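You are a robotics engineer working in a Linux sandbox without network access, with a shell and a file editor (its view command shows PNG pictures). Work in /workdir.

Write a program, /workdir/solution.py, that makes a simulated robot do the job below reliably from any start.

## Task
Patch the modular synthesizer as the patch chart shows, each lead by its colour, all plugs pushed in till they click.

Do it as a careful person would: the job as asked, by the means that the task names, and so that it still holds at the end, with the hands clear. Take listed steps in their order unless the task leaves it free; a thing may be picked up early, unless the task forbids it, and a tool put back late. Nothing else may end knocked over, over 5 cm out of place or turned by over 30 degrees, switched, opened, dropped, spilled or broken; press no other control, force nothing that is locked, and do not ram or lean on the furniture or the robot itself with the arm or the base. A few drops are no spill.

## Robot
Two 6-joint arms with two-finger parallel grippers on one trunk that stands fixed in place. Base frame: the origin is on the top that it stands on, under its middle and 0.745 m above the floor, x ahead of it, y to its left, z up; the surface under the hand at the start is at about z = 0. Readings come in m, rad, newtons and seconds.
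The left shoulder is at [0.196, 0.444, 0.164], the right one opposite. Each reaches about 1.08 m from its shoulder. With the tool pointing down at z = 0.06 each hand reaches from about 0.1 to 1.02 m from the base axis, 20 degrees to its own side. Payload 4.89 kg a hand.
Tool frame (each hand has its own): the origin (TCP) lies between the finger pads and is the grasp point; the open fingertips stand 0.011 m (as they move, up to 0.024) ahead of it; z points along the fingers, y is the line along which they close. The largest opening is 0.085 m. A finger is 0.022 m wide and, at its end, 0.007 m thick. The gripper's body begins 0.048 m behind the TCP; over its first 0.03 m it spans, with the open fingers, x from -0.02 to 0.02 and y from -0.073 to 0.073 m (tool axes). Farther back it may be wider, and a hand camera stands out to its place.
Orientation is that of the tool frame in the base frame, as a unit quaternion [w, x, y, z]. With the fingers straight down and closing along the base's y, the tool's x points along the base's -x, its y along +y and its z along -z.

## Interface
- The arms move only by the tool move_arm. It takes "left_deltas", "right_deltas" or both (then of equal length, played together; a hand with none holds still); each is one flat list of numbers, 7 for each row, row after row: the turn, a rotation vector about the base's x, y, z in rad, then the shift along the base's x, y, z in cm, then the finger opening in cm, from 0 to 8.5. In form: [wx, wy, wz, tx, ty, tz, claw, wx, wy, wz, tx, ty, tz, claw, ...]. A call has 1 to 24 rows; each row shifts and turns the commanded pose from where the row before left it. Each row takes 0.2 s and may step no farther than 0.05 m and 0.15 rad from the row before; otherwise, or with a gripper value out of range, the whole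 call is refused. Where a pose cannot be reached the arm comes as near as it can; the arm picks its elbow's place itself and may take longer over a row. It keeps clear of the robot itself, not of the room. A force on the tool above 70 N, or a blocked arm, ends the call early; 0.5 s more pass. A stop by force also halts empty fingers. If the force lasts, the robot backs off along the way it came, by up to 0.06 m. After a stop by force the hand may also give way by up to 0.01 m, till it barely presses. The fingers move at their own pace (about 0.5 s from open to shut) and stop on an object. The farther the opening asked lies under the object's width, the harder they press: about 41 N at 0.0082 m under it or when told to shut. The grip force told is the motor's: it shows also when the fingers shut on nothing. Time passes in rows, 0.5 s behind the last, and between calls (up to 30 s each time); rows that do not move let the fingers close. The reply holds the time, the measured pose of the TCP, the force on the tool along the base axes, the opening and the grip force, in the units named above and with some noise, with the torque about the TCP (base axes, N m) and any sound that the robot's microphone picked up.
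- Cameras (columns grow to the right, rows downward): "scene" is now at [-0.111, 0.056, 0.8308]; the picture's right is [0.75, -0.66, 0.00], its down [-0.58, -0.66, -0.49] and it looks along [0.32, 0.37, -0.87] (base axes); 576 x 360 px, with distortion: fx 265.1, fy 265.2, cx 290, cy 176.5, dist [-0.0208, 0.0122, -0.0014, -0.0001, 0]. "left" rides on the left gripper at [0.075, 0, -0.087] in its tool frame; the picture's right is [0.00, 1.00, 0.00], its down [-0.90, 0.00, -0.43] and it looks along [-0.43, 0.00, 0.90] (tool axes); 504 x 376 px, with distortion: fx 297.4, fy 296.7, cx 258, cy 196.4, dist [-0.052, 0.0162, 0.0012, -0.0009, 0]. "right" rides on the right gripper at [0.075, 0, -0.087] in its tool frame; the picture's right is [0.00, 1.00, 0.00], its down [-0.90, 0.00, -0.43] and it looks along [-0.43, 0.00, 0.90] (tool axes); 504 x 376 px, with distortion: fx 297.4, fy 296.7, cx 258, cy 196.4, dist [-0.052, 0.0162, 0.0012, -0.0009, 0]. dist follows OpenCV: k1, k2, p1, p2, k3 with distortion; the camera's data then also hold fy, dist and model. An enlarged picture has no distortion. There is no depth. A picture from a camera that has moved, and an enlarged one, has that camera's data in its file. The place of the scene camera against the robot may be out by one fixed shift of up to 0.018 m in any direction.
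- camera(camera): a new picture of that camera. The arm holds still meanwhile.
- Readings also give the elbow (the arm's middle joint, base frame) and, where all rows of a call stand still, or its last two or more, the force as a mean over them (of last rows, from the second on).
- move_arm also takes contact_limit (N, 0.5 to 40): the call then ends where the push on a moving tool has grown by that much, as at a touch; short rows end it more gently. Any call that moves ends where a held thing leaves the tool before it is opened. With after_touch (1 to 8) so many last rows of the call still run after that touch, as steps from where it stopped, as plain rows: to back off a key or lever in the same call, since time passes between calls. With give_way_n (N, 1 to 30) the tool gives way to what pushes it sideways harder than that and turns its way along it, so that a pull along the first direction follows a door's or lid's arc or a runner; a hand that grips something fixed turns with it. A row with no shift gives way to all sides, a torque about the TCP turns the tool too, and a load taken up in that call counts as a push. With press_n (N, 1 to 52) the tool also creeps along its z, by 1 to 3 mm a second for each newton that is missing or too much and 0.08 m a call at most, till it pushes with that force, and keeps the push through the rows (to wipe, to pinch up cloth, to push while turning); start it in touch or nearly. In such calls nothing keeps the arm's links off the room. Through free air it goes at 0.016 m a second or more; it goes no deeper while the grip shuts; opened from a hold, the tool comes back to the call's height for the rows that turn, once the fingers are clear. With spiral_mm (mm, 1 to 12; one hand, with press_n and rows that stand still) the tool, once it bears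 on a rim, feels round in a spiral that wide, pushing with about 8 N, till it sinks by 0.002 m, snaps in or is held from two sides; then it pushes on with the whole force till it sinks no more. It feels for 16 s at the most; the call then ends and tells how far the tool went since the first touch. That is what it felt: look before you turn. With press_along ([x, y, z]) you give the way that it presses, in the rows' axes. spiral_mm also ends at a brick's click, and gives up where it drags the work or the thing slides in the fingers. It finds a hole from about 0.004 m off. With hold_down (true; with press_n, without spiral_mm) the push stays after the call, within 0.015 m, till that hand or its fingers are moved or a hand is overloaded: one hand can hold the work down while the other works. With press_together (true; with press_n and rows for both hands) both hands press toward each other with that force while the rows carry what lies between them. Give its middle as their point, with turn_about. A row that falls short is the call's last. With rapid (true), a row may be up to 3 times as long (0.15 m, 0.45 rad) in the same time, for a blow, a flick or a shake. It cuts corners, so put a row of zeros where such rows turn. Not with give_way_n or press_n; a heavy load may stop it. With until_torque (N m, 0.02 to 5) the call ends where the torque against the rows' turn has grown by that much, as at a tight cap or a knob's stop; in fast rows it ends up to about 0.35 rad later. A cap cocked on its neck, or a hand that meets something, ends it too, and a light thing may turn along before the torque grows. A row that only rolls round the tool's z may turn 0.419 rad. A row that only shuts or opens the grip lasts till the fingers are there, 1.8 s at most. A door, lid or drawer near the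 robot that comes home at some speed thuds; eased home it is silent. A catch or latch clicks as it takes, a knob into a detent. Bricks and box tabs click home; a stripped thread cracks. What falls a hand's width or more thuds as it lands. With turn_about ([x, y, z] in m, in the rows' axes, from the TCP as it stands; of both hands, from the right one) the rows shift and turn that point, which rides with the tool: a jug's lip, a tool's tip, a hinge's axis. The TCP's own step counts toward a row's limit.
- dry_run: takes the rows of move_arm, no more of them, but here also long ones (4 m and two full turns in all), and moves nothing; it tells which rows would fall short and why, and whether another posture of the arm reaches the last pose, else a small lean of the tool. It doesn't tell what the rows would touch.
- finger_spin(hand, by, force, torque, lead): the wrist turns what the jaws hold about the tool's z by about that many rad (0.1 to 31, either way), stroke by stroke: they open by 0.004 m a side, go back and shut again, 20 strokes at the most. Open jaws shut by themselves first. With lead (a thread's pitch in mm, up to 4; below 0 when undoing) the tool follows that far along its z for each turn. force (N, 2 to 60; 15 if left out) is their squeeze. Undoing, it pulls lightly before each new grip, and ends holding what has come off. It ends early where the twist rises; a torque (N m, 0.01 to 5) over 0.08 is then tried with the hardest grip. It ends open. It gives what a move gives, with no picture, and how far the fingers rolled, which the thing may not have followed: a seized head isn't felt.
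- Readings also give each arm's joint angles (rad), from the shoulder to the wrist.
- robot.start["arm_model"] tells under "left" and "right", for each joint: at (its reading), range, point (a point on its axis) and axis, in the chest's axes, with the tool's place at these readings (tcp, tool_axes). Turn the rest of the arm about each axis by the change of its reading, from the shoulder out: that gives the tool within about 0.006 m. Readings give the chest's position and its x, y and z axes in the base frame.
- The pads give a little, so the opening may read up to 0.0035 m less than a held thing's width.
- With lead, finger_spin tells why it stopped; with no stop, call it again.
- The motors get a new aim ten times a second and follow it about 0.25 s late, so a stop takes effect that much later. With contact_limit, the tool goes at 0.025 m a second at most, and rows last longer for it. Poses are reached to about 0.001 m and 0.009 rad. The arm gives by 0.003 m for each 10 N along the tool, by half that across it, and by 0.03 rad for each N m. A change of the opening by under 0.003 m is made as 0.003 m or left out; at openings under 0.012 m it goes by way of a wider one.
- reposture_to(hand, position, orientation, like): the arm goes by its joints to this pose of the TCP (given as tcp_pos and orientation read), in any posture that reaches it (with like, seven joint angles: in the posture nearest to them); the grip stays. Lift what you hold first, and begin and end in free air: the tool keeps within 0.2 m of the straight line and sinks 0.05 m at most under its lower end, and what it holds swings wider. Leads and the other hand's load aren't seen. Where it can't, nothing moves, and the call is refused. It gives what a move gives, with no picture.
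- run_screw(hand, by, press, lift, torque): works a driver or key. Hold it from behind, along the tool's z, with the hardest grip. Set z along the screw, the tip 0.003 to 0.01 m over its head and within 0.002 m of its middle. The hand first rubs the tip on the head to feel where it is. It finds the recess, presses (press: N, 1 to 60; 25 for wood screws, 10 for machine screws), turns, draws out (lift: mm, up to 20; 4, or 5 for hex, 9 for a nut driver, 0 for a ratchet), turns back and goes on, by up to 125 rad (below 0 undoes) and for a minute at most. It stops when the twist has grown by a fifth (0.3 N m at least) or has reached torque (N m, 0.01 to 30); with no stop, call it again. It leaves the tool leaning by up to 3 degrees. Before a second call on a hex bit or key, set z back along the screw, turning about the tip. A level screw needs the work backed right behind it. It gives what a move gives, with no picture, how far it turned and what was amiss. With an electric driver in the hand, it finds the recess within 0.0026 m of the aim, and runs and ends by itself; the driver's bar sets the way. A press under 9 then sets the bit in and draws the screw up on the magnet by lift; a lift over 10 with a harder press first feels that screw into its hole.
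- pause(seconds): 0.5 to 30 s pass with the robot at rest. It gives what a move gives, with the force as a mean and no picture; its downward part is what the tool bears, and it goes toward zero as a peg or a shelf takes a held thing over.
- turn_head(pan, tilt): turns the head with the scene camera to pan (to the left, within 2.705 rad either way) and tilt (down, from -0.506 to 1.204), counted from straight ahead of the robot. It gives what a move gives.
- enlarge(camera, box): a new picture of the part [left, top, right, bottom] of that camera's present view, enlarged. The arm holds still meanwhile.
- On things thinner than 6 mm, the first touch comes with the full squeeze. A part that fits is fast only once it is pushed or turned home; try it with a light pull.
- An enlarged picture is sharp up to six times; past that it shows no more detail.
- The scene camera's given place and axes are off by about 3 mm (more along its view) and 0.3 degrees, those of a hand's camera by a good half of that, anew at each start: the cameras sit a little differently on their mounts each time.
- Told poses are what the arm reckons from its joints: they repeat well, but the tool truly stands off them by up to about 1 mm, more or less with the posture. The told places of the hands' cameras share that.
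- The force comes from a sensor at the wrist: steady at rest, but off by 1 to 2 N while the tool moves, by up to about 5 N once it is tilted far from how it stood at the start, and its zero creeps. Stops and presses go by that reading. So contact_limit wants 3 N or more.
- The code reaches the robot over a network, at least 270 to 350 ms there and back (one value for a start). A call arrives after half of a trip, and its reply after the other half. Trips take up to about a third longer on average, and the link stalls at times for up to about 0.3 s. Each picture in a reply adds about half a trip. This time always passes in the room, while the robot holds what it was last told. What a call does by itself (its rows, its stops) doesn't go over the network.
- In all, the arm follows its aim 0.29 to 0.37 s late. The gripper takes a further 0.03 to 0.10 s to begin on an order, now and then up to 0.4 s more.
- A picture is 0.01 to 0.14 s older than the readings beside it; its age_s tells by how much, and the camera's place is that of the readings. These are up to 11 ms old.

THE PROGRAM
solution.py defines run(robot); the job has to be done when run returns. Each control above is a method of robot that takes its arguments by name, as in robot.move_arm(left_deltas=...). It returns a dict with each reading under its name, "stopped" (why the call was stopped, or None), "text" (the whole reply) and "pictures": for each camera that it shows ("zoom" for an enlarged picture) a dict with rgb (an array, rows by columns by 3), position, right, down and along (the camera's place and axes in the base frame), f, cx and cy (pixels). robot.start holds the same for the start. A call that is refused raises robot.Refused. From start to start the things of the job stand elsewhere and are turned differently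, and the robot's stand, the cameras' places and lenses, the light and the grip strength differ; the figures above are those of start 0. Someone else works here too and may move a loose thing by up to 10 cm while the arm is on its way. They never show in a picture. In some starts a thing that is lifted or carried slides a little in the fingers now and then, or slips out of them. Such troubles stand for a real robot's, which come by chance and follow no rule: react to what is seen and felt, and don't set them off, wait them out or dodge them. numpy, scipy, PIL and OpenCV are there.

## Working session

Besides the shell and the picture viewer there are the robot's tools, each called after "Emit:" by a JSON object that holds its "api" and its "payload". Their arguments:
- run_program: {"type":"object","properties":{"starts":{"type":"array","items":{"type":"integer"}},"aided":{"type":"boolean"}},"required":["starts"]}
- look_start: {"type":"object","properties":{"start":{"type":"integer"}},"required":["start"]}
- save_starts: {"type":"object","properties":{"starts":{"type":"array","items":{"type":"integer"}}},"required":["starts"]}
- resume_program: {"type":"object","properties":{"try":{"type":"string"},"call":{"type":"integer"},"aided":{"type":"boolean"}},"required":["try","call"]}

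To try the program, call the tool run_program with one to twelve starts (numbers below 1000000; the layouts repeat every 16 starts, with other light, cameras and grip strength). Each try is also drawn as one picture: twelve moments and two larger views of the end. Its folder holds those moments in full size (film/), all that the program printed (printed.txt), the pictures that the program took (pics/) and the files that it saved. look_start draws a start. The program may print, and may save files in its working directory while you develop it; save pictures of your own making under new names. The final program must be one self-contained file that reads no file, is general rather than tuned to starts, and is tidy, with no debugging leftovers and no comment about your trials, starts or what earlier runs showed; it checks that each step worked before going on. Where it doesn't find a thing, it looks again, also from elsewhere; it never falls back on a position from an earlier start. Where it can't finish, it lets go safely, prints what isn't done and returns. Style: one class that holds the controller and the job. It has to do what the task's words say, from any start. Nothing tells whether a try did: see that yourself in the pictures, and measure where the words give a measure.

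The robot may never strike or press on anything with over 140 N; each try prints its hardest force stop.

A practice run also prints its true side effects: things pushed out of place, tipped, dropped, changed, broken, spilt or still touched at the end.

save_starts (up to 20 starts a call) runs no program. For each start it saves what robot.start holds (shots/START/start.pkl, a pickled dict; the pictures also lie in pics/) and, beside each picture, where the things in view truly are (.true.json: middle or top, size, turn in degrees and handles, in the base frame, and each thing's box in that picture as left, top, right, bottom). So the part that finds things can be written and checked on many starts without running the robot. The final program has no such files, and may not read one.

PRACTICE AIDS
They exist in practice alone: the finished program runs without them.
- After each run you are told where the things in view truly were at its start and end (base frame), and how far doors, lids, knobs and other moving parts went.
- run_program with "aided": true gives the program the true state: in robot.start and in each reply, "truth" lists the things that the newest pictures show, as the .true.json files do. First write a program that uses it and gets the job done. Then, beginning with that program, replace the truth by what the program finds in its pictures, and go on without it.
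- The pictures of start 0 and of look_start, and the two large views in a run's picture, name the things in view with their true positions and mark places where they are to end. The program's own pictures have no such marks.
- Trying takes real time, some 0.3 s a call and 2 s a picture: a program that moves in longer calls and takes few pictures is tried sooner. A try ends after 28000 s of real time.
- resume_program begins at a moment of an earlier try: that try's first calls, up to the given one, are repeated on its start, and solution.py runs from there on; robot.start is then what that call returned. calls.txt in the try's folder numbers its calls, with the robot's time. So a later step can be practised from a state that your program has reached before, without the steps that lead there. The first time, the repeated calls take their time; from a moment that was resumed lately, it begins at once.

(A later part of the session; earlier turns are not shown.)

View /workdir/tmp/a.png

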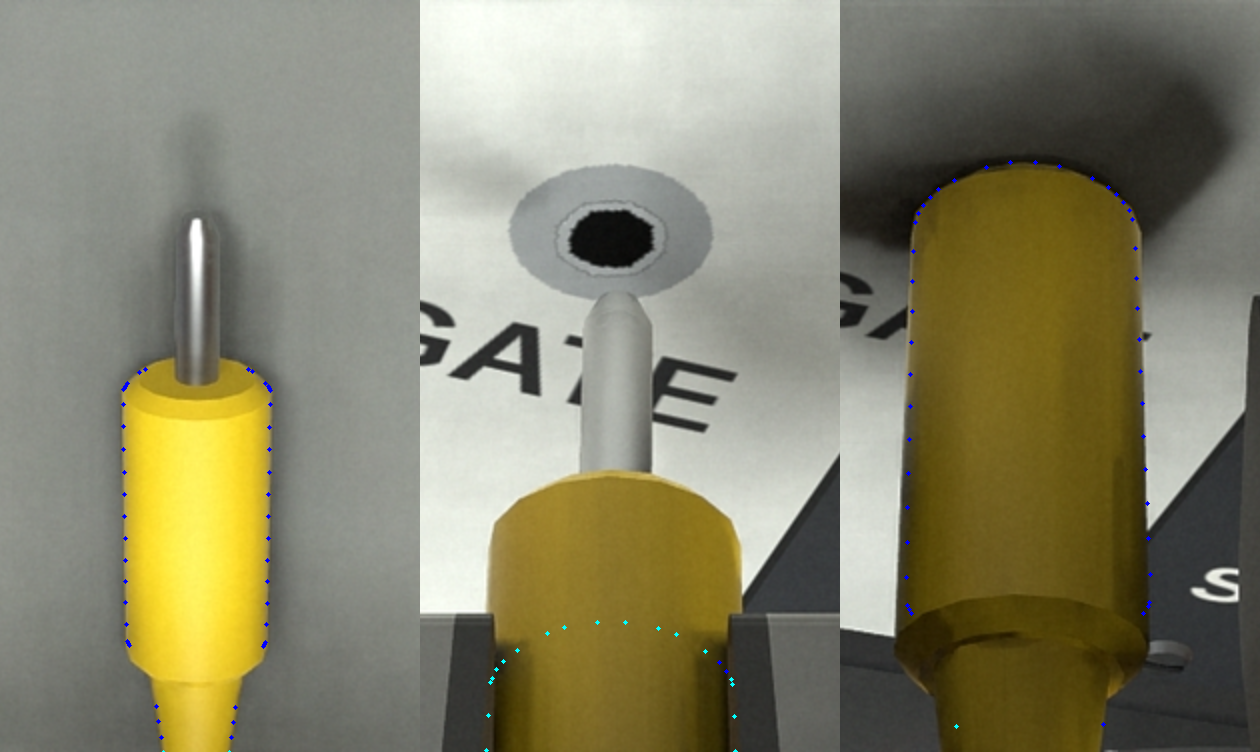

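```bash
cd /workdir && ls && wc -l src/* && cat src/a_head.py src/b_ctl.py
```

```text
__pycache__
dev.py
exp1.py
exp2.py
exp3.py
kin.py
lib.py
mk.sh
mont.py
pics
pk.py
runs
shots
solution.py
src
start0
tmp
  117 src/a_head.py
  245 src/b_ctl.py
  166 src/c_see.py
  142 src/d_plug.py
   31 src/z_dev.py
  701 total
"""Patches a modular synthesizer as its patch chart shows.

The left hand does the work. It picks a plug up from above, the right hand holds
the plug by its pin for a moment, and the left hand takes it again nearly along
its axis, so that it can stand the plug in its jack and push it home.
"""
import cv2
import numpy as np
from scipy.ndimage import gaussian_filter, map_coordinates
from scipy.optimize import least_squares
from scipy.spatial.transform import Rotation

X, Y, UP = np.eye(3)
HANDS = ("left", "right")

# Arms: link lengths, and the mirror that turns the left arm into the right one.
UPPER_ARM, FOREARM, SIDESTEP, WRIST, TOOL = 0.425, 0.392, 0.134, 0.1, 0.242
MIRROR = {"left": np.array([1.0, -1.0, 1.0]), "right": np.ones(3)}
FINGERTIP = 0.0245      # ahead of the TCP, with the fingers nearly shut
COLUMN, SHOULDER, ARM, ELBOW, LOWER_ARM, WRIST_1, WRIST_2, FLANGE, GRIPPER = range(9)
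# The spheres (x, y, z, radius) round the gripper that the robot keeps off its own body.
BULK = np.array([[0, y, z, 0.042] for y in (-0.05, 0.05) for z in (-0.06, -0.03, 0)]
                + [[0, 0, -0.07, 0.08], [0, 0, -0.12, 0.08], [-0.042, 0, -0.1, 0.08]])
MAST = np.array([[-0.18 * z, 0, z, 0.075] for z in np.arange(0.05, 0.9, 0.05)])
# The right half of the table holds other people's things: boxes (low, high) that the arms stay out of.
KEEP_OUT = np.array([[[0.15, -0.9, -1], [0.8, -0.04, 0.1]], [[0.5, -0.9, -1], [0.8, -0.08, 0.27]]])
BENCH = np.array([[-0.1, -0.1, -1], [0.7, 0.95, 1]])     # where a lead can lie

# Synthesizer, in its own frame: x toward the knobs, y toward the first module.
PANEL_Z, MODULE = 0.055, 0.0762
CASE = np.array([0.085, 0.166, PANEL_Z])
JACKS = np.array([[x, (1.5 - module) * MODULE + y, PANEL_Z] for module in range(4)
                  for x, y in ((-0.003, MODULE / 4), (-0.025, -MODULE / 4), (-0.049, MODULE / 4))])
KNOBS = np.array([[0.038, (3.5 - k) * MODULE / 2, PANEL_Z] for k in range(8)])
RING, HOLE = 0.0055, 0.0023

# Patch chart: half its footprint and its height. Its face leans away from the robot and
# bears a drawing of the panel, with a legend of the leads' colours below that.
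CHART = np.array([0.097, 0.21, 0.265])
CHART_LEAN, DRAWING_SCALE, DRAWING_MIDDLE = np.radians(60), 1.113, np.array([-0.002, 0, 0.164])
LEGEND = np.array([[-0.0904 - 0.02 * row, 0.1617, 0] for row in range(4)])

# Plugs are placed by the middle of the barrel's front face and the way the pin points.
PIN, BARREL, BARREL_RADIUS, PLUG_BODY = 0.014, 0.024, 0.006, 0.036
BARREL_RIMS = np.array([[0, 0.0051], [0.0009, 0.006], [0.0231, 0.006], [0.024, 0.0051]])    # (behind the front, radius)
SLEEVE_RIMS = np.array([[0.024, 0.0042], [0.036, 0.0027]])
# Each colour's hue and tolerance in degrees, and the mix of R, G and B that tells it from any grey.
COLOURS = {"red": (1, 14, (1, -0.5, -0.5)), "yellow": (53, 13, (0.5, 0.5, -1)),
           "green": (127, 28, (-0.5, 1, -0.5)), "blue": (223, 16, (-0.5, -0.5, 1))}
# The grip for plugging in: the angle between tool and plug, the place on the barrel, the fingers' overlap.
PLUG_GRIP = (np.radians(25), 0.019, 0.008)


class Trouble(Exception):
    """A step did not work."""


class NoWay(Trouble):
    """An arm cannot get to a pose; it has not moved."""


def unit(v):
    return v / np.linalg.norm(v, axis=-1, keepdims=True)


def dot(a, b):
    return (a * b).sum(-1)


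def turn(rotation_vector):
    return Rotation.from_rotvec(rotation_vector).as_matrix()


def heading(azimuth, elevation=0.0):
    """The unit vector with this azimuth and elevation."""
    azimuth, elevation = np.broadcast_arrays(azimuth, elevation)
    flat = np.cos(elevation)
    return np.stack([np.cos(azimuth) * flat, np.sin(azimuth) * flat, np.sin(elevation)], -1)


def frame(z, x):
    """The rotation with this z axis whose x axis lies nearest to x."""
    z = unit(np.asarray(z, float))
    x = unit(x - z * dot(x, z)[..., None])
    return np.stack([x, np.cross(z, x), z + 0 * x], -1)


def grid(*ranges):
    """Every combination of the given values, as one flat array for each range."""
    return [g.ravel() for g in np.meshgrid(*ranges, indexing="ij")]


def box_distance(points, low, high):
    d = np.maximum(low - points, points - high)
    return np.linalg.norm(np.maximum(d, 0), axis=-1) + np.minimum(d.max(-1), 0)


def sphere_gap(centres_a, radii_a, centres_b, radii_b):
    """The least gap between two sets of spheres."""
    square = (dot(centres_a, centres_a)[..., :, None] + dot(centres_b, centres_b)[..., None, :]
              - 2 * centres_a @ np.swapaxes(centres_b, -1, -2))
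    return (np.sqrt(np.maximum(square, 0)) - radii_a[:, None] - radii_b).min((-1, -2))


def placed(points, place):
    """Points of a thing that stands at place (x, y, yaw), in the base frame."""
    return points @ turn(place[2] * UP).T + [place[0], place[1], 0]


def local(points, place):
    """Points of the base frame as a thing at place (x, y, yaw) has them."""
    return (points - [place[0], place[1], 0]) @ turn(place[2] * UP)


def sample(image, pixels, outside=np.nan):
    return map_coordinates(image, [pixels[..., 1], pixels[..., 0]], order=1, cval=outside)


class Patcher:
    """The controller of both arms, and the job."""

    def __init__(self, robot):
        self.robot = robot
        self.state = dict(robot.start)
        self.random = np.random.default_rng(0)
        chest = np.array(self.state["chest position"])
        model = self.state["arm_model"]
        self.shoulder = {h: chest + model[h]["point"][0] for h in HANDS}
        self.limits = {h: np.delete(model[h]["range"], 2, 0).T for h in HANDS}
        self.claw = {h: min(0.085, self.state[h + "_finger_gap"]) for h in HANDS}
        lens = self.state["pictures"]["left"]
        position, rotation = self.pose("left")
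        self.lens = lens
        self.eye = rotation.T @ (lens["position"] - position)
        self.eye_axes = rotation.T @ np.column_stack([lens["right"], lens["down"], lens["along"]])
        self.eye_error = np.zeros(6)
        self.white = np.ones(3)
        self.synth = None
        self.chart = None
        self.seated = {}
        self.tether = None

    # ------------------------------------------------------------------ kinematics

    def pose(self, hand):
        w, x, y, z = self.state[hand + "_orientation"]
        return np.array(self.state[hand + "_tcp_pos"]), Rotation.from_quat([x, y, z, w]).as_matrix()

    def joints(self, hand):
        return np.delete(self.state[hand + "_joint angles"], 2)

    def inverse(self, hand, position, rotation):
        """Joint angles for tool poses, elbow up; NaN where out of reach."""
        mirror = MIRROR[hand]
        x, z = rotation[..., 0] * mirror, rotation[..., 2] * mirror
        wrist = (position - self.shoulder[hand]) * mirror - TOOL * z
        with np.errstate(invalid="ignore", divide="ignore"):
            swing = (np.arctan2(wrist[..., 1], wrist[..., 0])
                     - np.arcsin(SIDESTEP / np.hypot(wrist[..., 0], wrist[..., 1])))
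            ahead = heading(swing)
            side = np.cross(UP, ahead)
            link = unit(np.cross(z, side))
            far, high = dot(wrist - WRIST * link, ahead), (wrist - WRIST * link)[..., 2]
            bend = np.arccos((far ** 2 + high ** 2 - UPPER_ARM ** 2 - FOREARM ** 2) / (2 * UPPER_ARM * FOREARM))
            lift = np.arctan2(far, high) - np.arctan2(FOREARM * np.sin(bend), UPPER_ARM + FOREARM * np.cos(bend))
            pitch = lift + bend + np.arctan2(link[..., 2], dot(link, ahead))
            pitch = (pitch + 1.35) % (2 * np.pi) - 1.35
            yaw = np.arccos(np.clip(dot(z, side), -1, 1))
            roll = np.arctan2(dot(x, np.cross(link, z)), -dot(x, link))
        return np.stack([swing, lift, bend, pitch, yaw, roll], -1)

    def forward(self, hand, joints):
        """Tool poses for joint angles, and the arm as capsules (ends, radius, number of spheres)."""
        swing, lift, bend, pitch, yaw, roll = np.moveaxis(joints, -1, 0)
        ahead = heading(swing)
        side = np.cross(UP, ahead)
        upper, lower = heading(swing, np.pi / 2 - lift), heading(swing, np.pi / 2 - lift - bend)
        link = heading(swing, pitch - lift - bend)
        z = np.cos(yaw)[..., None] * side + np.sin(yaw)[..., None] * np.cross(side, link)
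        x = np.sin(roll)[..., None] * np.cross(link, z) - np.cos(roll)[..., None] * link
        side, upper, lower, link, z, x = (v * MIRROR[hand] for v in (side, upper, lower, link, z, x))
        root = self.shoulder[hand] + 0 * side
        elbow = root + UPPER_ARM * upper
        knuckle = elbow + FOREARM * lower
        wrist = knuckle + SIDESTEP * side + WRIST * link
        capsules = [(root - 0.14 * UP, root + 0.01 * UP, 0.07, 3),
                    (root + 0.04 * side, root + 0.158 * side, 0.06, 3),
                    (root + 0.138 * side + 0.07 * upper, elbow + 0.138 * side, 0.05, 7),
                    (elbow + 0.027 * side, elbow + 0.147 * side, 0.058, 3),
                    (elbow + 0.007 * side, knuckle + 0.007 * side, 0.04, 9),
                    (knuckle - 0.015 * side, knuckle + 0.127 * side, 0.04, 4),
                    (wrist - 0.112 * link, wrist, 0.04, 4),
                    (wrist - 0.02 * z, wrist + 0.11 * z, 0.04, 5)]
        return wrist + TOOL * z, frame(z, x), capsules

    @staticmethod
    def gripper_spheres(opening):
        """The gripper as spheres (x, y, z, radius) in its tool frame."""
        half = opening / 2
        spheres = [(0, 0, -0.125, 0.04), (0.08, 0, -0.096, 0.021), (0.055, 0, -0.113, 0.012)]
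        for s in (-1, 1):
            spheres += [(0, s * 0.018, -0.068, 0.02), (0, s * 0.025, -0.088, 0.02),
                        (-0.042, s * 0.008, -0.09, 0.016), (-0.042, s * 0.008, -0.108, 0.016)]
            for t in (-1, 1):
                spheres += [(t * 0.008, s * (half + 0.0035), z, 0.004) for z in (0.021, 0.013, 0.005, -0.003)]
                spheres += [(t * 0.005, s * (half + 0.007), -0.016, 0.009),
                            (t * 0.005, s * (half + 0.023), -0.026, 0.009),
                            (t * 0.008, s * (0.7 * half + 0.009), -0.037, 0.011),
                            (t * 0.008, s * (0.6 * half + 0.036), -0.043, 0.011),
                            (t * 0.008, s * (0.35 * half + 0.048), -0.063, 0.012)]
        return np.array(spheres)

    def body(self, hand, joints, opening=None):
        """Arm and gripper as spheres: their centres, their radii and the parts they belong to."""
        position, rotation, capsules = self.forward(hand, joints)
        gripper = self.gripper_spheres(max(self.claw[hand], 0.012) if opening is None else opening)
        centres = np.stack([a + (b - a) * t for a, b, _, n in capsules for t in np.linspace(0, 1, n)], -2)
        centres = np.concatenate([centres, position[..., None, :] + gripper[:, :3] @ np.swapaxes(rotation, -1, -2)], -2)
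        counts = [c[3] for c in capsules]
        radii = np.r_[np.repeat([c[2] for c in capsules], counts), gripper[:, 3]]
        return centres, radii, np.repeat(np.arange(9), counts + [len(gripper)])

    def obstacle_distance(self, points):
        """How far points are from all that stands on the table."""
        distance = np.min([box_distance(points, *corners) for corners in KEEP_OUT], 0)
        if self.synth is not None:
            p = local(points, self.synth)
            distance = np.minimum(distance, box_distance(p, -CASE, CASE))
            distance = np.minimum(distance, box_distance(p, KNOBS[-1] - 0.009, KNOBS[0] + [0.009, 0.009, 0.013]))
            for jack in self.seated:
                above = np.maximum(p[..., 2] - PANEL_Z - PLUG_BODY, 0)
                aside = np.linalg.norm(p[..., :2] - JACKS[jack, :2], axis=-1)
                distance = np.minimum(distance, np.hypot(above, aside) - BARREL_RADIUS)
        if self.chart is not None:
            p = local(points, self.chart)
            face = (p + CHART[0] * X) @ heading(np.pi, np.pi / 2 - CHART_LEAN)
            distance = np.minimum(distance, np.maximum(box_distance(p, -CHART, CHART), face))
        return distance

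    def leeway(self, hand, joints, opening=None, other=True):
        """What is left, in metres, of the room that postures need; below zero they will not do."""
        centres, radii, part = self.body(hand, joints, opening)
        position, rotation, _ = self.forward(hand, joints)

        def spheres(which):
            return centres[..., which, :], radii[which]

        moving, thick = spheres(part > SHOULDER)
        room = np.minimum(self.obstacle_distance(moving), moving[..., 2] + np.where(thick < 0.01, 0.02, 0))
        limits = self.limits[hand]
        margins = [(room - thick - np.where(thick > 0.03, 0.015, 0.002)).min(-1),
                   sphere_gap(*spheres(part <= ARM), *spheres(part >= WRIST_1)) - 0.033,
                   sphere_gap(*spheres(part <= ARM), position[..., None, :] + BULK[:, :3] @ np.swapaxes(rotation, -1, -2),
                              BULK[:, 3]),
                   sphere_gap(*spheres(part == LOWER_ARM), *spheres(part >= FLANGE)) - 0.015,
                   sphere_gap(moving, thick, MAST[:, :3], MAST[:, 3]),
                   0.3 * (np.minimum(joints - limits[0], limits[1] - joints).min(-1) - 0.03),
                   0.3 * (np.sin(joints[..., 4]) - 0.25),
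                   0.3 * (joints[..., 2] - 0.35)]
        if other:
            partner = HANDS[hand == "left"]
            margins.append(sphere_gap(centres, radii, *self.body(partner, self.joints(partner))[:2]) - 0.02)
        return np.nan_to_num(np.min(margins, 0), nan=-1.0)

    # ------------------------------------------------------------------ motion

    def call(self, name, **arguments):
        reply = getattr(self.robot, name)(**arguments)
        self.state.update(reply)
        return reply

    def rows(self, hand, positions, rotations):
        """The rows that lead from where the tool is through these poses."""
        position, rotation = self.pose(hand)
        shifts = np.diff([position, *positions], axis=0)
        chain = Rotation.from_matrix([rotation, *rotations])
        turns = (chain[1:] * chain[:-1].inv()).as_rotvec()
        return np.column_stack([turns, 100 * shifts, np.full(len(shifts), 100 * self.claw[hand])])

    def allowed(self, hand, path):
        """Whether the robot itself would follow a path in joint space."""
        picks = np.unique(np.linspace(0, len(path) - 1, 25).round().astype(int))[1:]
        rows = self.rows(hand, *self.forward(hand, path[picks])[:2])
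        return "every row is in reach" in self.robot.dry_run(**{hand + "_deltas": rows.ravel().tolist()})

    def follow(self, hand, positions, rotations, **options):
        """Plays one row for each pose; returns the last reply, early where a call is stopped."""
        rows = self.rows(hand, positions, rotations)
        for first in range(0, len(rows), 24):
            reply = self.call("move_arm", **{hand + "_deltas": rows[first:first + 24].ravel().tolist()}, **options)
            if reply["stopped"]:
                break
        return reply

    def line(self, hand, position, rotation=None, step=0.03, **options):
        """Moves the tool straight to a pose."""
        start, facing = self.pose(hand)
        swing = np.zeros(3) if rotation is None else Rotation.from_matrix(rotation @ facing.T).as_rotvec()
        count = int(max(np.linalg.norm(position - start) / step, np.linalg.norm(swing) / 0.12)) + 1
        share = np.arange(1, count + 1)[:, None] / count
        return self.follow(hand, start + share * (position - start), turn(share * swing) @ facing, **options)

    def shift(self, hand, by, **options):
        return self.line(hand, self.pose(hand)[0] + by, **options)

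    def grip(self, hand, opening):
        """Sets the fingers and returns the gap that they reach."""
        self.claw[hand] = opening
        return self.shift(hand, np.zeros(3))[hand + "_finger_gap"]

    @staticmethod
    def joint_path(corners, step):
        legs = [np.linspace(a, b, int(np.abs(b - a).max() / step) + 2)[1:] for a, b in zip(corners, corners[1:])]
        return np.vstack([corners[0], *legs])

    def plan(self, hand, goal):
        """A path in joint space that keeps clear of everything, and within the cord's reach if tethered."""
        start = self.joints(hand)
        ends = np.array([start, goal])
        positions, rotations, _ = self.forward(hand, ends)
        need = min(0.01, self.leeway(hand, ends).min() - 0.001)
        raised = [self.inverse(hand, positions + rise * UP, rotations) for rise in (0.05, 0.1, 0.2)]
        routes = [[]] + [list(r[k]) for r in raised for k in (slice(1), slice(1, 2), slice(2))]
        for k in range(300):
            spread = 0.1 + 0.003 * k
            routes.append([start + (goal - start) * t + self.random.normal(0, spread, 6) * [1, 0.6, 0.6, 1, 1, 0.5]
                           for t in ([0.5], [0.3, 0.7])[k % 2]])
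        refusals = 0
        for route in routes:
            if np.isnan(route).any():
                continue
            path = self.joint_path([start, *route, goal], 0.06)
            if hand == "left" and self.tether is not None:
                reach = np.linalg.norm(self.forward(hand, path)[0] - self.tether, axis=1)
                if reach.max() > max(0.19, reach[0] + 0.005, reach[-1] + 0.005):
                    continue
            if self.leeway(hand, path).min() >= need:
                if self.allowed(hand, path):
                    return self.joint_path([start, *route, goal], 0.004)
                refusals += 1
                self.note("refused", self.leeway(hand, goal), goal)
                if refusals == 4:
                    break
        raise NoWay(f"no free way for the {hand} arm")

    def travel(self, hand, position, rotation, speed=1.0):
        """Takes the tool to a pose by a planned path."""
        goal = self.inverse(hand, position, rotation)
        if self.leeway(hand, goal) < -0.02:
            raise NoWay(f"a pose is out of the {hand} arm's reach")
        path = self.plan(hand, goal)
        positions, rotations, _ = self.forward(hand, path)
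        chain = Rotation.from_matrix(rotations)
        effort = np.max([np.linalg.norm(np.diff(positions, axis=0), axis=1) / 0.04,
                         (chain[1:] * chain[:-1].inv()).magnitude() / 0.125,
                         np.abs(np.diff(path, axis=0)).max(1) / 0.14], 0).cumsum() / speed
        marks = np.linspace(0, effort[-1], int(effort[-1]) + 2)[1:]
        rows = np.minimum(np.searchsorted(effort, marks) + 1, len(path) - 1)
        reply = self.follow(hand, positions[rows], rotations[rows])
        if reply["stopped"] or np.linalg.norm(self.pose(hand)[0] - position) > 0.01:
            raise Trouble(f"the {hand} arm did not arrive ({reply['stopped']})")
```

```bash
cd /workdir && cat src/c_see.py src/d_plug.py src/z_dev.py mk.sh dev.py
```

```text
    # ------------------------------------------------------------------ pictures

    def look(self, target=None, width=None):
        """A picture of the left hand's camera: all of its view, or this many metres round a target."""
        rows, columns = self.lens["rgb"].shape[:2]
        size = np.array([columns, rows], float)
        middle, half = size / 2, size / 2
        if target is not None:
            position, rotation = self.pose("left")
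            x, y, depth = (rotation.T @ (target - position) - self.eye) @ self.eye_axes
            half = half * np.clip(self.lens["f"] * width / depth / columns, 1 / 6, 1)
            middle = np.array([self.lens["cx"], self.lens["cy"]]) + self.lens["f"] * np.array([x, y]) / depth
            middle = np.clip(middle, half, size - half)
        box = np.clip([middle - half, middle + half], 0, size).ravel().tolist()
        return self.call("enlarge", camera="left", box=box)["pictures"]["zoom"]

    def camera(self, view, error=None):
        """Where the camera of a view stood and its axes, with the error of its mount taken out."""
        error = self.eye_error if error is None else error
        axes = np.column_stack([view["right"], view["down"], view["along"]])
        return view["position"] + axes @ error[:3], axes @ turn(error[3:])

    def project(self, view, points, error=None):
        origin, axes = self.camera(view, error)
        p = (points - origin) @ axes
        return view["f"] * p[..., :2] / np.maximum(p[..., 2:], 1e-3) + [view["cx"], view["cy"]]

    def ray(self, view, pixels):
        origin, axes = self.camera(view)
        return origin, unit((pixels - np.array([view["cx"], view["cy"]])) / view["f"] @ axes[:, :2].T + axes[:, 2])

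    def aim(self, target, distance, turns=(0.0,), leans=(0.0,)):
        """Takes the camera to this distance from a target, with the first turn and lean that can be had."""
        for yaw, lean in zip(*grid(turns, leans)):
            rotation = turn(yaw * UP) @ turn(lean * Y) @ frame(-UP, -X)
            position = target - rotation @ (self.eye + distance * unit(self.eye_axes @ [0, -0.2, 1]))
            if self.leeway("left", self.inverse("left", position, rotation)) > 0.005:
                try:
                    self.travel("left", position, rotation)
                    return True
                except NoWay:
                    continue
        return False

    def set_white(self, view):
        """Takes the camera's colour cast from the grey things in a view."""
        rgb = view["rgb"].reshape(-1, 3).astype(float)
        top = rgb.max(1)
        grey = rgb[(top > 60) & (top < 230) & (rgb.min(1) > 0.78 * top)]
        if len(grey) > 1000:
            self.white = np.median(grey / grey.mean(1, keepdims=True), 0)

    def tint(self, view, colour):
        """How surely each pixel of a view has a lead's colour, from 0 to 1."""
        if colour not in view:
            rgb = cv2.GaussianBlur((view["rgb"] / (255 * self.white)).astype(np.float32), (0, 0), 0.6)
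            hue, saturation, value = cv2.split(cv2.cvtColor(rgb, cv2.COLOR_RGB2HSV))
            middle, tolerance, _ = COLOURS[colour]
            view[colour] = (np.clip((tolerance - np.abs((hue - middle + 180) % 360 - 180)) / 4, 0, 1)
                            * np.clip((saturation - 0.26) / 0.14, 0, 1) * np.clip((value - 0.05) / 0.05, 0, 1))
        return view[colour]

    # ------------------------------------------------------------------ the synthesizer and its chart

    @staticmethod
    def drawn(points):
        """Where the chart's drawing has points of the panel, in the chart's frame."""
        return DRAWING_MIDDLE + DRAWING_SCALE * (points[:, :1] * heading(0, CHART_LEAN) + points[:, 1:2] * Y)

    def match_modules(self, view, on_chart):
        """Finds the light and dark modules, on the panel or in the chart's drawing: the score and the place."""
        def pattern(cell):
            u, v = grid(np.arange(-0.08 + cell / 2, 0.08, cell), np.arange(-0.17 + cell / 2, 0.17, cell))
            points = np.column_stack([u, v, np.full(len(u), PANEL_Z)])
            shade = np.where(np.floor(v / MODULE) % 2 == 1, 1.0, 0.2)
            shade[np.linalg.norm(points[:, None] - KNOBS, axis=-1).min(1) < 0.008] = 0.2
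            shade[(np.abs(v) > 2 * MODULE) | (np.abs(u) > 0.074)] = 1.0 if on_chart else 0.3
            return self.drawn(points) if on_chart else points, unit(shade - shade.mean())

        def scores(points, shade, middles, yaw):
            seen = sample(grey, self.project(view, placed(points, (0, 0, yaw)) + middles[:, None] * [1, 1, 0]))
            inside = np.isfinite(seen)
            seen = np.nan_to_num(seen - np.nansum(seen, 1, keepdims=True) / np.maximum(inside.sum(1, keepdims=True), 1))
            return seen @ shade / (np.linalg.norm(seen, axis=1) + 1.0)

        grey = gaussian_filter(view["rgb"].mean(2), 1.5)
        rows, columns = grey.shape
        origin, rays = self.ray(view, np.column_stack(grid(np.arange(0.15 * columns, 0.85 * columns, 8),
                                                           np.arange(0.1 * rows, 0.85 * rows, 8))))
        rays = rays[rays[:, 2] < -0.3]
        middles = origin + rays * ((DRAWING_MIDDLE[2] if on_chart else PANEL_Z) - origin[2]) / rays[:, 2:]
        yaws = np.radians(np.arange(-48, 49, 8))
        for cell, step in ((0.0132, 0.003), (0.004, 0.0007), (0.003, 0)):
            table = np.array([scores(*pattern(cell), middles, yaw) for yaw in yaws])
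            best_yaw, best = np.unravel_index(table.argmax(), table.shape)
            place = np.r_[middles[best, :2], yaws[best_yaw]]
            offsets = step * np.arange(-4, 5)
            middles, yaws = middles[best] + np.column_stack(grid(offsets, offsets, [0])), place[2] + 8 * offsets
        return table.max(), place

    def read_chart(self, view, place):
        """The chart's leads in the legend's order, each as its colour and two jacks; None if unclear."""
        offsets = np.arange(-0.004, 0.0041, 0.001)
        shifts = np.column_stack(grid(offsets, offsets, [0]))
        disc = np.vstack([r * heading(np.linspace(0, 2 * np.pi, 8, endpoint=False)) for r in (0.0012, 0.0028)])

        def cover(spots, colour):
            points = (spots[:, None, None] + shifts[:, None] + disc).reshape(-1, 3)
            seen = sample(self.tint(view, colour), self.project(view, placed(self.drawn(points), place)), 0)
            return seen.reshape(len(spots), len(shifts), -1).mean(-1)

        dots = np.array([cover(JACKS, colour) for colour in COLOURS])
        dots = dots[..., dots.max(0).sum(0).argmax()] > 0.55
        rows = np.array([cover(LEGEND, colour).mean(1) for colour in COLOURS])
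        order = rows.argmax(0)
        if (dots.sum(1) != 2).any() or dots.sum(0).max() > 1 or len(set(order)) < len(COLOURS) or rows.max(0).min() < 0.4:
            return None
        return [(list(COLOURS)[k], np.flatnonzero(dots[k]).tolist()) for k in order]

    def find_rings(self, view, place, reach):
        """The pixels of the free jacks that a view shows within reach of where they are expected."""
        grey = gaussian_filter(view["rgb"].mean(2), 0.7)
        circle = heading(np.linspace(0, 2 * np.pi, 32, endpoint=False))
        found = {}
        for jack, centre in enumerate(placed(JACKS, place)):
            if jack in self.seated or np.isnan(sample(grey, self.project(view, centre + 0.008 * circle))).any():
                continue
            band = np.clip(1.2 * np.linalg.norm(centre - view["position"]) / view["f"], 0.0004, 0.001)
            for offsets in (np.arange(-reach, reach, 0.0005), np.linspace(-0.0005, 0.0005, 15)):
                dx, dy = grid(offsets, offsets)
                centres = centre + np.column_stack([dx, dy, 0 * dx])
                rim, hole = (np.nan_to_num(sample(grey, self.project(view, centres[:, None] + (r - band) * circle))
                                           - sample(grey, self.project(view, centres[:, None] + (r + band) * circle)))
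                             for r in (RING, HOLE))
                scores = np.abs(np.tanh(rim / 40).mean(1)) + np.abs(np.tanh(hole / 40).mean(1))
                best = scores.argmax()
                centre = centres[best]
            if scores[best] > 0.8:
                found[jack] = self.project(view, centre)
        return found

    def fit_panel(self, views, place, reach, calibrate=False):
        """Fits the synthesizer's place to its jacks and, if asked, the camera's mount too. None if too few show."""
        seen = [(view, rings) for view in views if (rings := self.find_rings(view, place, reach))]

        def misses(p):
            error = p[3:] if calibrate else None
            return np.vstack([(self.project(view, placed(JACKS[list(rings)], p), error) - list(rings.values()))
                              * np.linalg.norm(view["position"] - [p[0], p[1], PANEL_Z]) / view["f"]
                              for view, rings in seen])

        def residuals(p):
            return np.r_[misses(p).ravel() / 0.0003, p[3:] / np.repeat([0.001, 0.002], 3)[:len(p) - 3]]

        if sum(len(rings) for _, rings in seen) < 3:
            return None
        start = np.r_[place, self.eye_error] if calibrate else place
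        fit = least_squares(residuals, start, loss="soft_l1", x_scale=1e-3).x
        good = np.linalg.norm(misses(fit), axis=1) < 0.001
        self.note("panel", fit * 1000, good.sum(), len(good), np.median(np.abs(misses(fit))) * 1000)
        if good.sum() < max(3, 0.6 * len(good)):
            return None
        if calibrate:
            self.eye_error = fit[3:]
        return fit[:3]

    # ------------------------------------------------------------------ seeing plugs

    def plug_score(self, views, colour, fronts, axes):
        """How well plugs at these poses fit the coloured shapes in the views; 1 is perfect."""
        inside = [(s, w) for s in (2, 7, 12, 17, 22) for w in (-4.3, 0, 4.3)] + [(s, 0) for s in (27, 30, 33)]
        outside = [(s, w) for s in (2, 12, 22) for w in (-8, 8)] + [(s, w) for s in (30, 35) for w in (-5.5, 5.5)]
        outside += [(s, w) for s in (-5, -9) for w in (-3, 0, 3)]
        back, aside = 0.001 * np.array(inside + outside).T[..., None]
        weights = np.r_[np.full(len(inside), 1 / len(inside)), np.full(len(outside), -1 / len(outside))]
        total = 0
        for view in views:
            across = unit(np.cross(axes, fronts - view["position"]))
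            points = fronts[:, None] - back * axes[:, None] + aside * across[:, None]
            total += sample(self.tint(view, colour), self.project(view, points), 0) @ weights
        return total / len(views)

    def outline(self, view, front, axis):
        """Points on a plug's outline in a view, and the outward directions there in the picture."""
        sight = unit(front - BARREL / 2 * axis - view["position"])
        across = unit(np.cross(axis, sight))
        ends = self.project(view, np.array([front - BARREL * axis, front, front + 0.005 * across]))
        forward = unit(ends[1] - ends[0])
        sideways = unit(ends[2] - ends[1] - forward * dot(ends[2] - ends[1], forward))
        circle = heading(np.linspace(0, 2 * np.pi, 96, endpoint=False))[:, :2] @ [across, np.cross(axis, across)]
        rims = np.vstack([front - s * axis + r * circle for s, r in BARREL_RIMS])
        angles = np.radians([25, 35, 45, 55, 65, 75, 108, 116, 124] + [5, 15] * int(dot(axis, sight) > 0))
        angles = np.r_[angles, -angles][:, None]
        normals = np.cos(angles) * forward + np.sin(angles) * sideways
        points = rims[(normals @ self.project(view, rims).T).argmax(1)]
        sides = [(s, BARREL_RADIUS) for s in np.arange(0.002, 0.0225, 0.002)]
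        sides += [(s, np.interp(s, *SLEEVE_RIMS.T)) for s in (0.03, 0.0315, 0.033, 0.0345)]
        return (np.vstack([points] + [front - s * axis + sign * r * across for s, r in sides for sign in (1, -1)]),
                np.vstack([normals] + [sideways, -sideways] * len(sides)))

    def find_edges(self, view, colour, points, normals, reach):
        """Where the colour ends near outline points: the pixels, and which of them were found."""
        scale = view["f"] / np.linalg.norm(points[0] - view["position"])
        offsets = np.linspace(-1, 1, 41) * max(reach * scale, 2.5)
        pixels = self.project(view, points)
        lines = pixels[:, None] + offsets[:, None] * normals[:, None]
        chroma = gaussian_filter((view["rgb"] / self.white) @ COLOURS[colour][2], 0.8)
        step = 0.7 * normals[:, None]
        fall = np.nan_to_num(sample(chroma, lines - step) - sample(chroma, lines + step))
        fall *= sample(self.tint(view, colour), lines - 3 * step, 0) > 0.3
        peak = fall.max(1, keepdims=True)
        weight = np.maximum(fall - 0.7 * peak, 0) * (np.abs(offsets - offsets[fall.argmax(1), None]) < 2) + 1e-9
        found = (peak[:, 0] > 3) & (np.abs(fall.argmax(1) - 20) < 20)
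        return pixels + (weight @ offsets / weight.sum(1))[:, None] * normals, found

    def behind_pads(self, view, points):
        """Which points of a held plug's outline the finger pads hide."""
        position, rotation = self.pose("left")
        sights = points[:, None] + np.linspace(0, 0.04, 21)[:, None] * unit(view["position"] - points)[:, None]
        x, y, z = np.moveaxis((sights - position) @ rotation, -1, 0)
        return ((np.abs(x) < 0.0125) & (np.abs(y) > 0.005) & (z < FINGERTIP + 0.001)).any(1)

    def fit_plug(self, views, colour, front, axis, shifts, turns, held=False):
        """Refines a plug's pose; shifts and turns hold, as rows, how far it may well be off. Gives the score too."""
        def moved(p):
            middle = front - BARREL / 2 * axis + p[..., :3] @ shifts
            pointing = turn(p[..., 3:] @ turns) @ axis
            return middle + BARREL / 2 * pointing, pointing

        best = np.zeros(6)
        for spread in (1.2, 0.8, 0.5, 0.3, 0.2, 0.1):
            tries = np.vstack([best, best + spread * self.random.normal(size=(500, 6))])
            best = tries[(self.plug_score(views, colour, *moved(tries)) - 0.008 * dot(tries, tries)).argmax()]
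        for reach in (0.002, 0.001, 0.0006):
            here, pointing = moved(best)
            matches = []
            for view in views:
                points, normals = self.outline(view, here, pointing)
                edges, found = self.find_edges(view, colour, points, normals, reach)
                if held:
                    found &= ~self.behind_pads(view, points)
                body = (points[found] - here) @ turn(best[3:] @ turns)
                noise = 0.4 + (0.00003 if held else 0.0003) * view["f"] / np.linalg.norm(here - view["position"])
                matches.append((view, body, normals[found] / noise, edges[found]))

            def residuals(p):
                origin, rotation = moved(p)[0], turn(p[3:] @ turns)
                return np.concatenate([dot(self.project(view, origin + body @ rotation.T) - edges, normals)
                                       for view, body, normals, edges in matches] + [p])

            best = least_squares(residuals, best, loss="soft_l1").x
        front, axis = moved(best)
        return self.plug_score(views, colour, front[None], axis[None])[0], front, axis

    def support(self, points):
        """The height of what lies under points: the panel or the table."""
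        return PANEL_Z * (np.abs(local(points, self.synth))[..., :2] < CASE[:2]).all(-1)

    def spot_plugs(self, views, colour):
        """The loose plugs of a colour in the first view, placed with the help of the others; the likeliest first."""
        view = views[0]
        mask = cv2.morphologyEx((self.tint(view, colour) > 0.5).astype(np.uint8), cv2.MORPH_CLOSE, np.ones((2, 2)))
        scale = view["f"] / view["position"][2]
        for jack in (j for j, c in self.seated.items() if c == colour):
            foot, top = self.project(view, placed(JACKS[jack] + [0 * UP, 0.028 * UP], self.synth)).astype(int)
            cv2.line(mask, foot.tolist(), top.tolist(), 0, int(0.02 * scale) + 1)
        thickness = cv2.GaussianBlur(cv2.distanceTransform(mask, cv2.DIST_L2, 5), (0, 0), 0.002 * scale)
        found = []
        for _ in range(40):
            row, column = np.unravel_index(thickness.argmax(), thickness.shape)
            radius = thickness[row, column]
            if radius < 0.0018 * scale:
                break
            cv2.circle(thickness, (int(column), int(row)), int(max(3.5 * radius, 0.016 * scale)), 0, -1)
            origin, ray = self.ray(view, np.array([column, row]))
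            heights = BARREL_RADIUS + (np.arange(0, 0.13, 0.005) if len(views) > 1 else np.array([0, PANEL_Z]))
            middles = origin + ray * (heights[:, None] - origin[2]) / min(ray[2], -0.1)
            aloft = middles[:, 2] - BARREL_RADIUS - self.support(middles)
            possible = (aloft > -0.001) & (aloft < (0.2 if len(views) > 1 else 0.001))
            possible &= (self.obstacle_distance(middles) > 0) & (box_distance(middles, *BENCH) < 0)
            if not possible.any():
                continue
            tilts = np.radians([0, -25, 25, -50] if len(views) > 1 else [0])
            k, azimuth, tilt, slide = grid(np.flatnonzero(possible), np.radians(np.arange(0, 360, 12)), tilts,
                                           (-0.004, 0, 0.004))
            axes = heading(azimuth, tilt)
            fronts = middles[k] + (BARREL / 2 + slide[:, None]) * axes
            scores = self.plug_score(views, colour, fronts, axes)
            best = (scores - 0.5 * aloft[k] - 0.05 * np.abs(tilt)).argmax()
            if scores[best] > 0.45:
                found.append((scores[best], fronts[best], axes[best]))
        return sorted(found, key=lambda plug: -plug[0])

    def held_plug(self, colour, front, axis):
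        """Measures the plug in the left hand, given its expected pose in the tool frame."""
        position, rotation = self.pose("left")
        view = self.look(position + rotation @ (front - 0.012 * axis), 0.075)
        shifts = np.diag([0.003, 0.0004, 0.003]) @ rotation.T
        turns = np.diag([0.01, 0.1, 0.01]) @ rotation.T
        score, seen, pointing = self.fit_plug([view], colour, position + rotation @ front, rotation @ axis,
                                              shifts, turns, held=True)
        seen, pointing = (seen - position) @ rotation, pointing @ rotation
        self.note("held", score, seen * 1000, "moved", (seen - front) * 1000,
                  np.degrees(np.arctan2(pointing[0], pointing[2])), np.degrees(np.arctan2(axis[0], axis[2])))
        if score < 0.6:
            raise Trouble(f"the {colour} plug is not in the fingers as it should be")
        return seen, pointing

    def note(self, *a):
        print(f"[{self.state['time']:.0f}]", *[np.round(x, 4) if isinstance(x, (np.ndarray, float)) else x for x in a], flush=True)

    def truth(self, name):
        return [t for t in self.state.get("truth", []) if t["name"] == name]

    def snap(self, cam, target=None, half=100):
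        if target is None:
            return self.call("camera", camera=cam)
        p = self.robot.start["pictures"][cam] if cam == "scene" else None
        if p is None:
            pos, R = self.pose(cam); o = pos + R @ self.eye; A = R @ self.eye_axes; p = dict(self.robot.start["pictures"][cam], position=o, right=A[:, 0], down=A[:, 1], along=A[:, 2])
        u = self.project(p, np.array(target), np.zeros(6)); H, W = p["rgb"].shape[:2]
        h = np.array([half, half * H / W]); u = np.clip(u, h, [W, H] - h)
        return self.call("enlarge", camera=cam, box=np.r_[u - h, u + h].tolist())

    def tell(self, tag, hand="left"):
        s = self.state
        self.note(tag, self.pose(hand)[0], "F", s[hand + "_contact_force"], "T", s[hand + "_ft_torque"], "gap", s[hand + "_finger_gap"], s[hand + "_gripper_force"], [l[:200] for l in s["text"].split("\n") if not l.startswith(("left", "right", "chest", "head", "time"))])

np.set_printoptions(precision=4, suppress=True, linewidth=200)
import pickle
def resumed(robot, n):
    full = pickle.load(open(f'/workdir/shots/{n % 16}/start.pkl', 'rb'))
    class Shim:
        Refused = robot.Refused
        start = full
        def __getattr__(s, k): return getattr(robot, k)
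    c = Patcher(Shim()); c.state.update(robot.start)
    for h in HANDS: c.claw[h] = 0.0 if c.state[h + '_gripper_force'] > 10 else min(0.085, c.state[h + '_finger_gap'])
    return c
#!/bin/bash
# build a development solution.py from the parts and an experiment
cd /workdir; cat src/[a-y]_*.py src/z_dev.py $1 > solution.py; python3 -m py_compile solution.py
import pickle, json, glob, os, sys, numpy as np, cv2
src=''.join(open(f).read() for f in sorted(glob.glob('/workdir/src/*.py')))
exec(compile(src,'/workdir/tmp/all.py','exec')); open('/workdir/tmp/all.py','w').write(src)
class Fake:
    Refused=RuntimeError
    def __init__(s,n): s.start=pickle.load(open(f'/workdir/shots/{n%16}/start.pkl','rb'))
def pic(f):
    f=f[:-4] if f.endswith('.png') else f
    d=json.load(open(f+'.json')); d={k:np.array(v) if isinstance(v,list) else v for k,v in d.items()}; d['rgb']=cv2.imread(f+'.png')[...,::-1].copy(); return d
```

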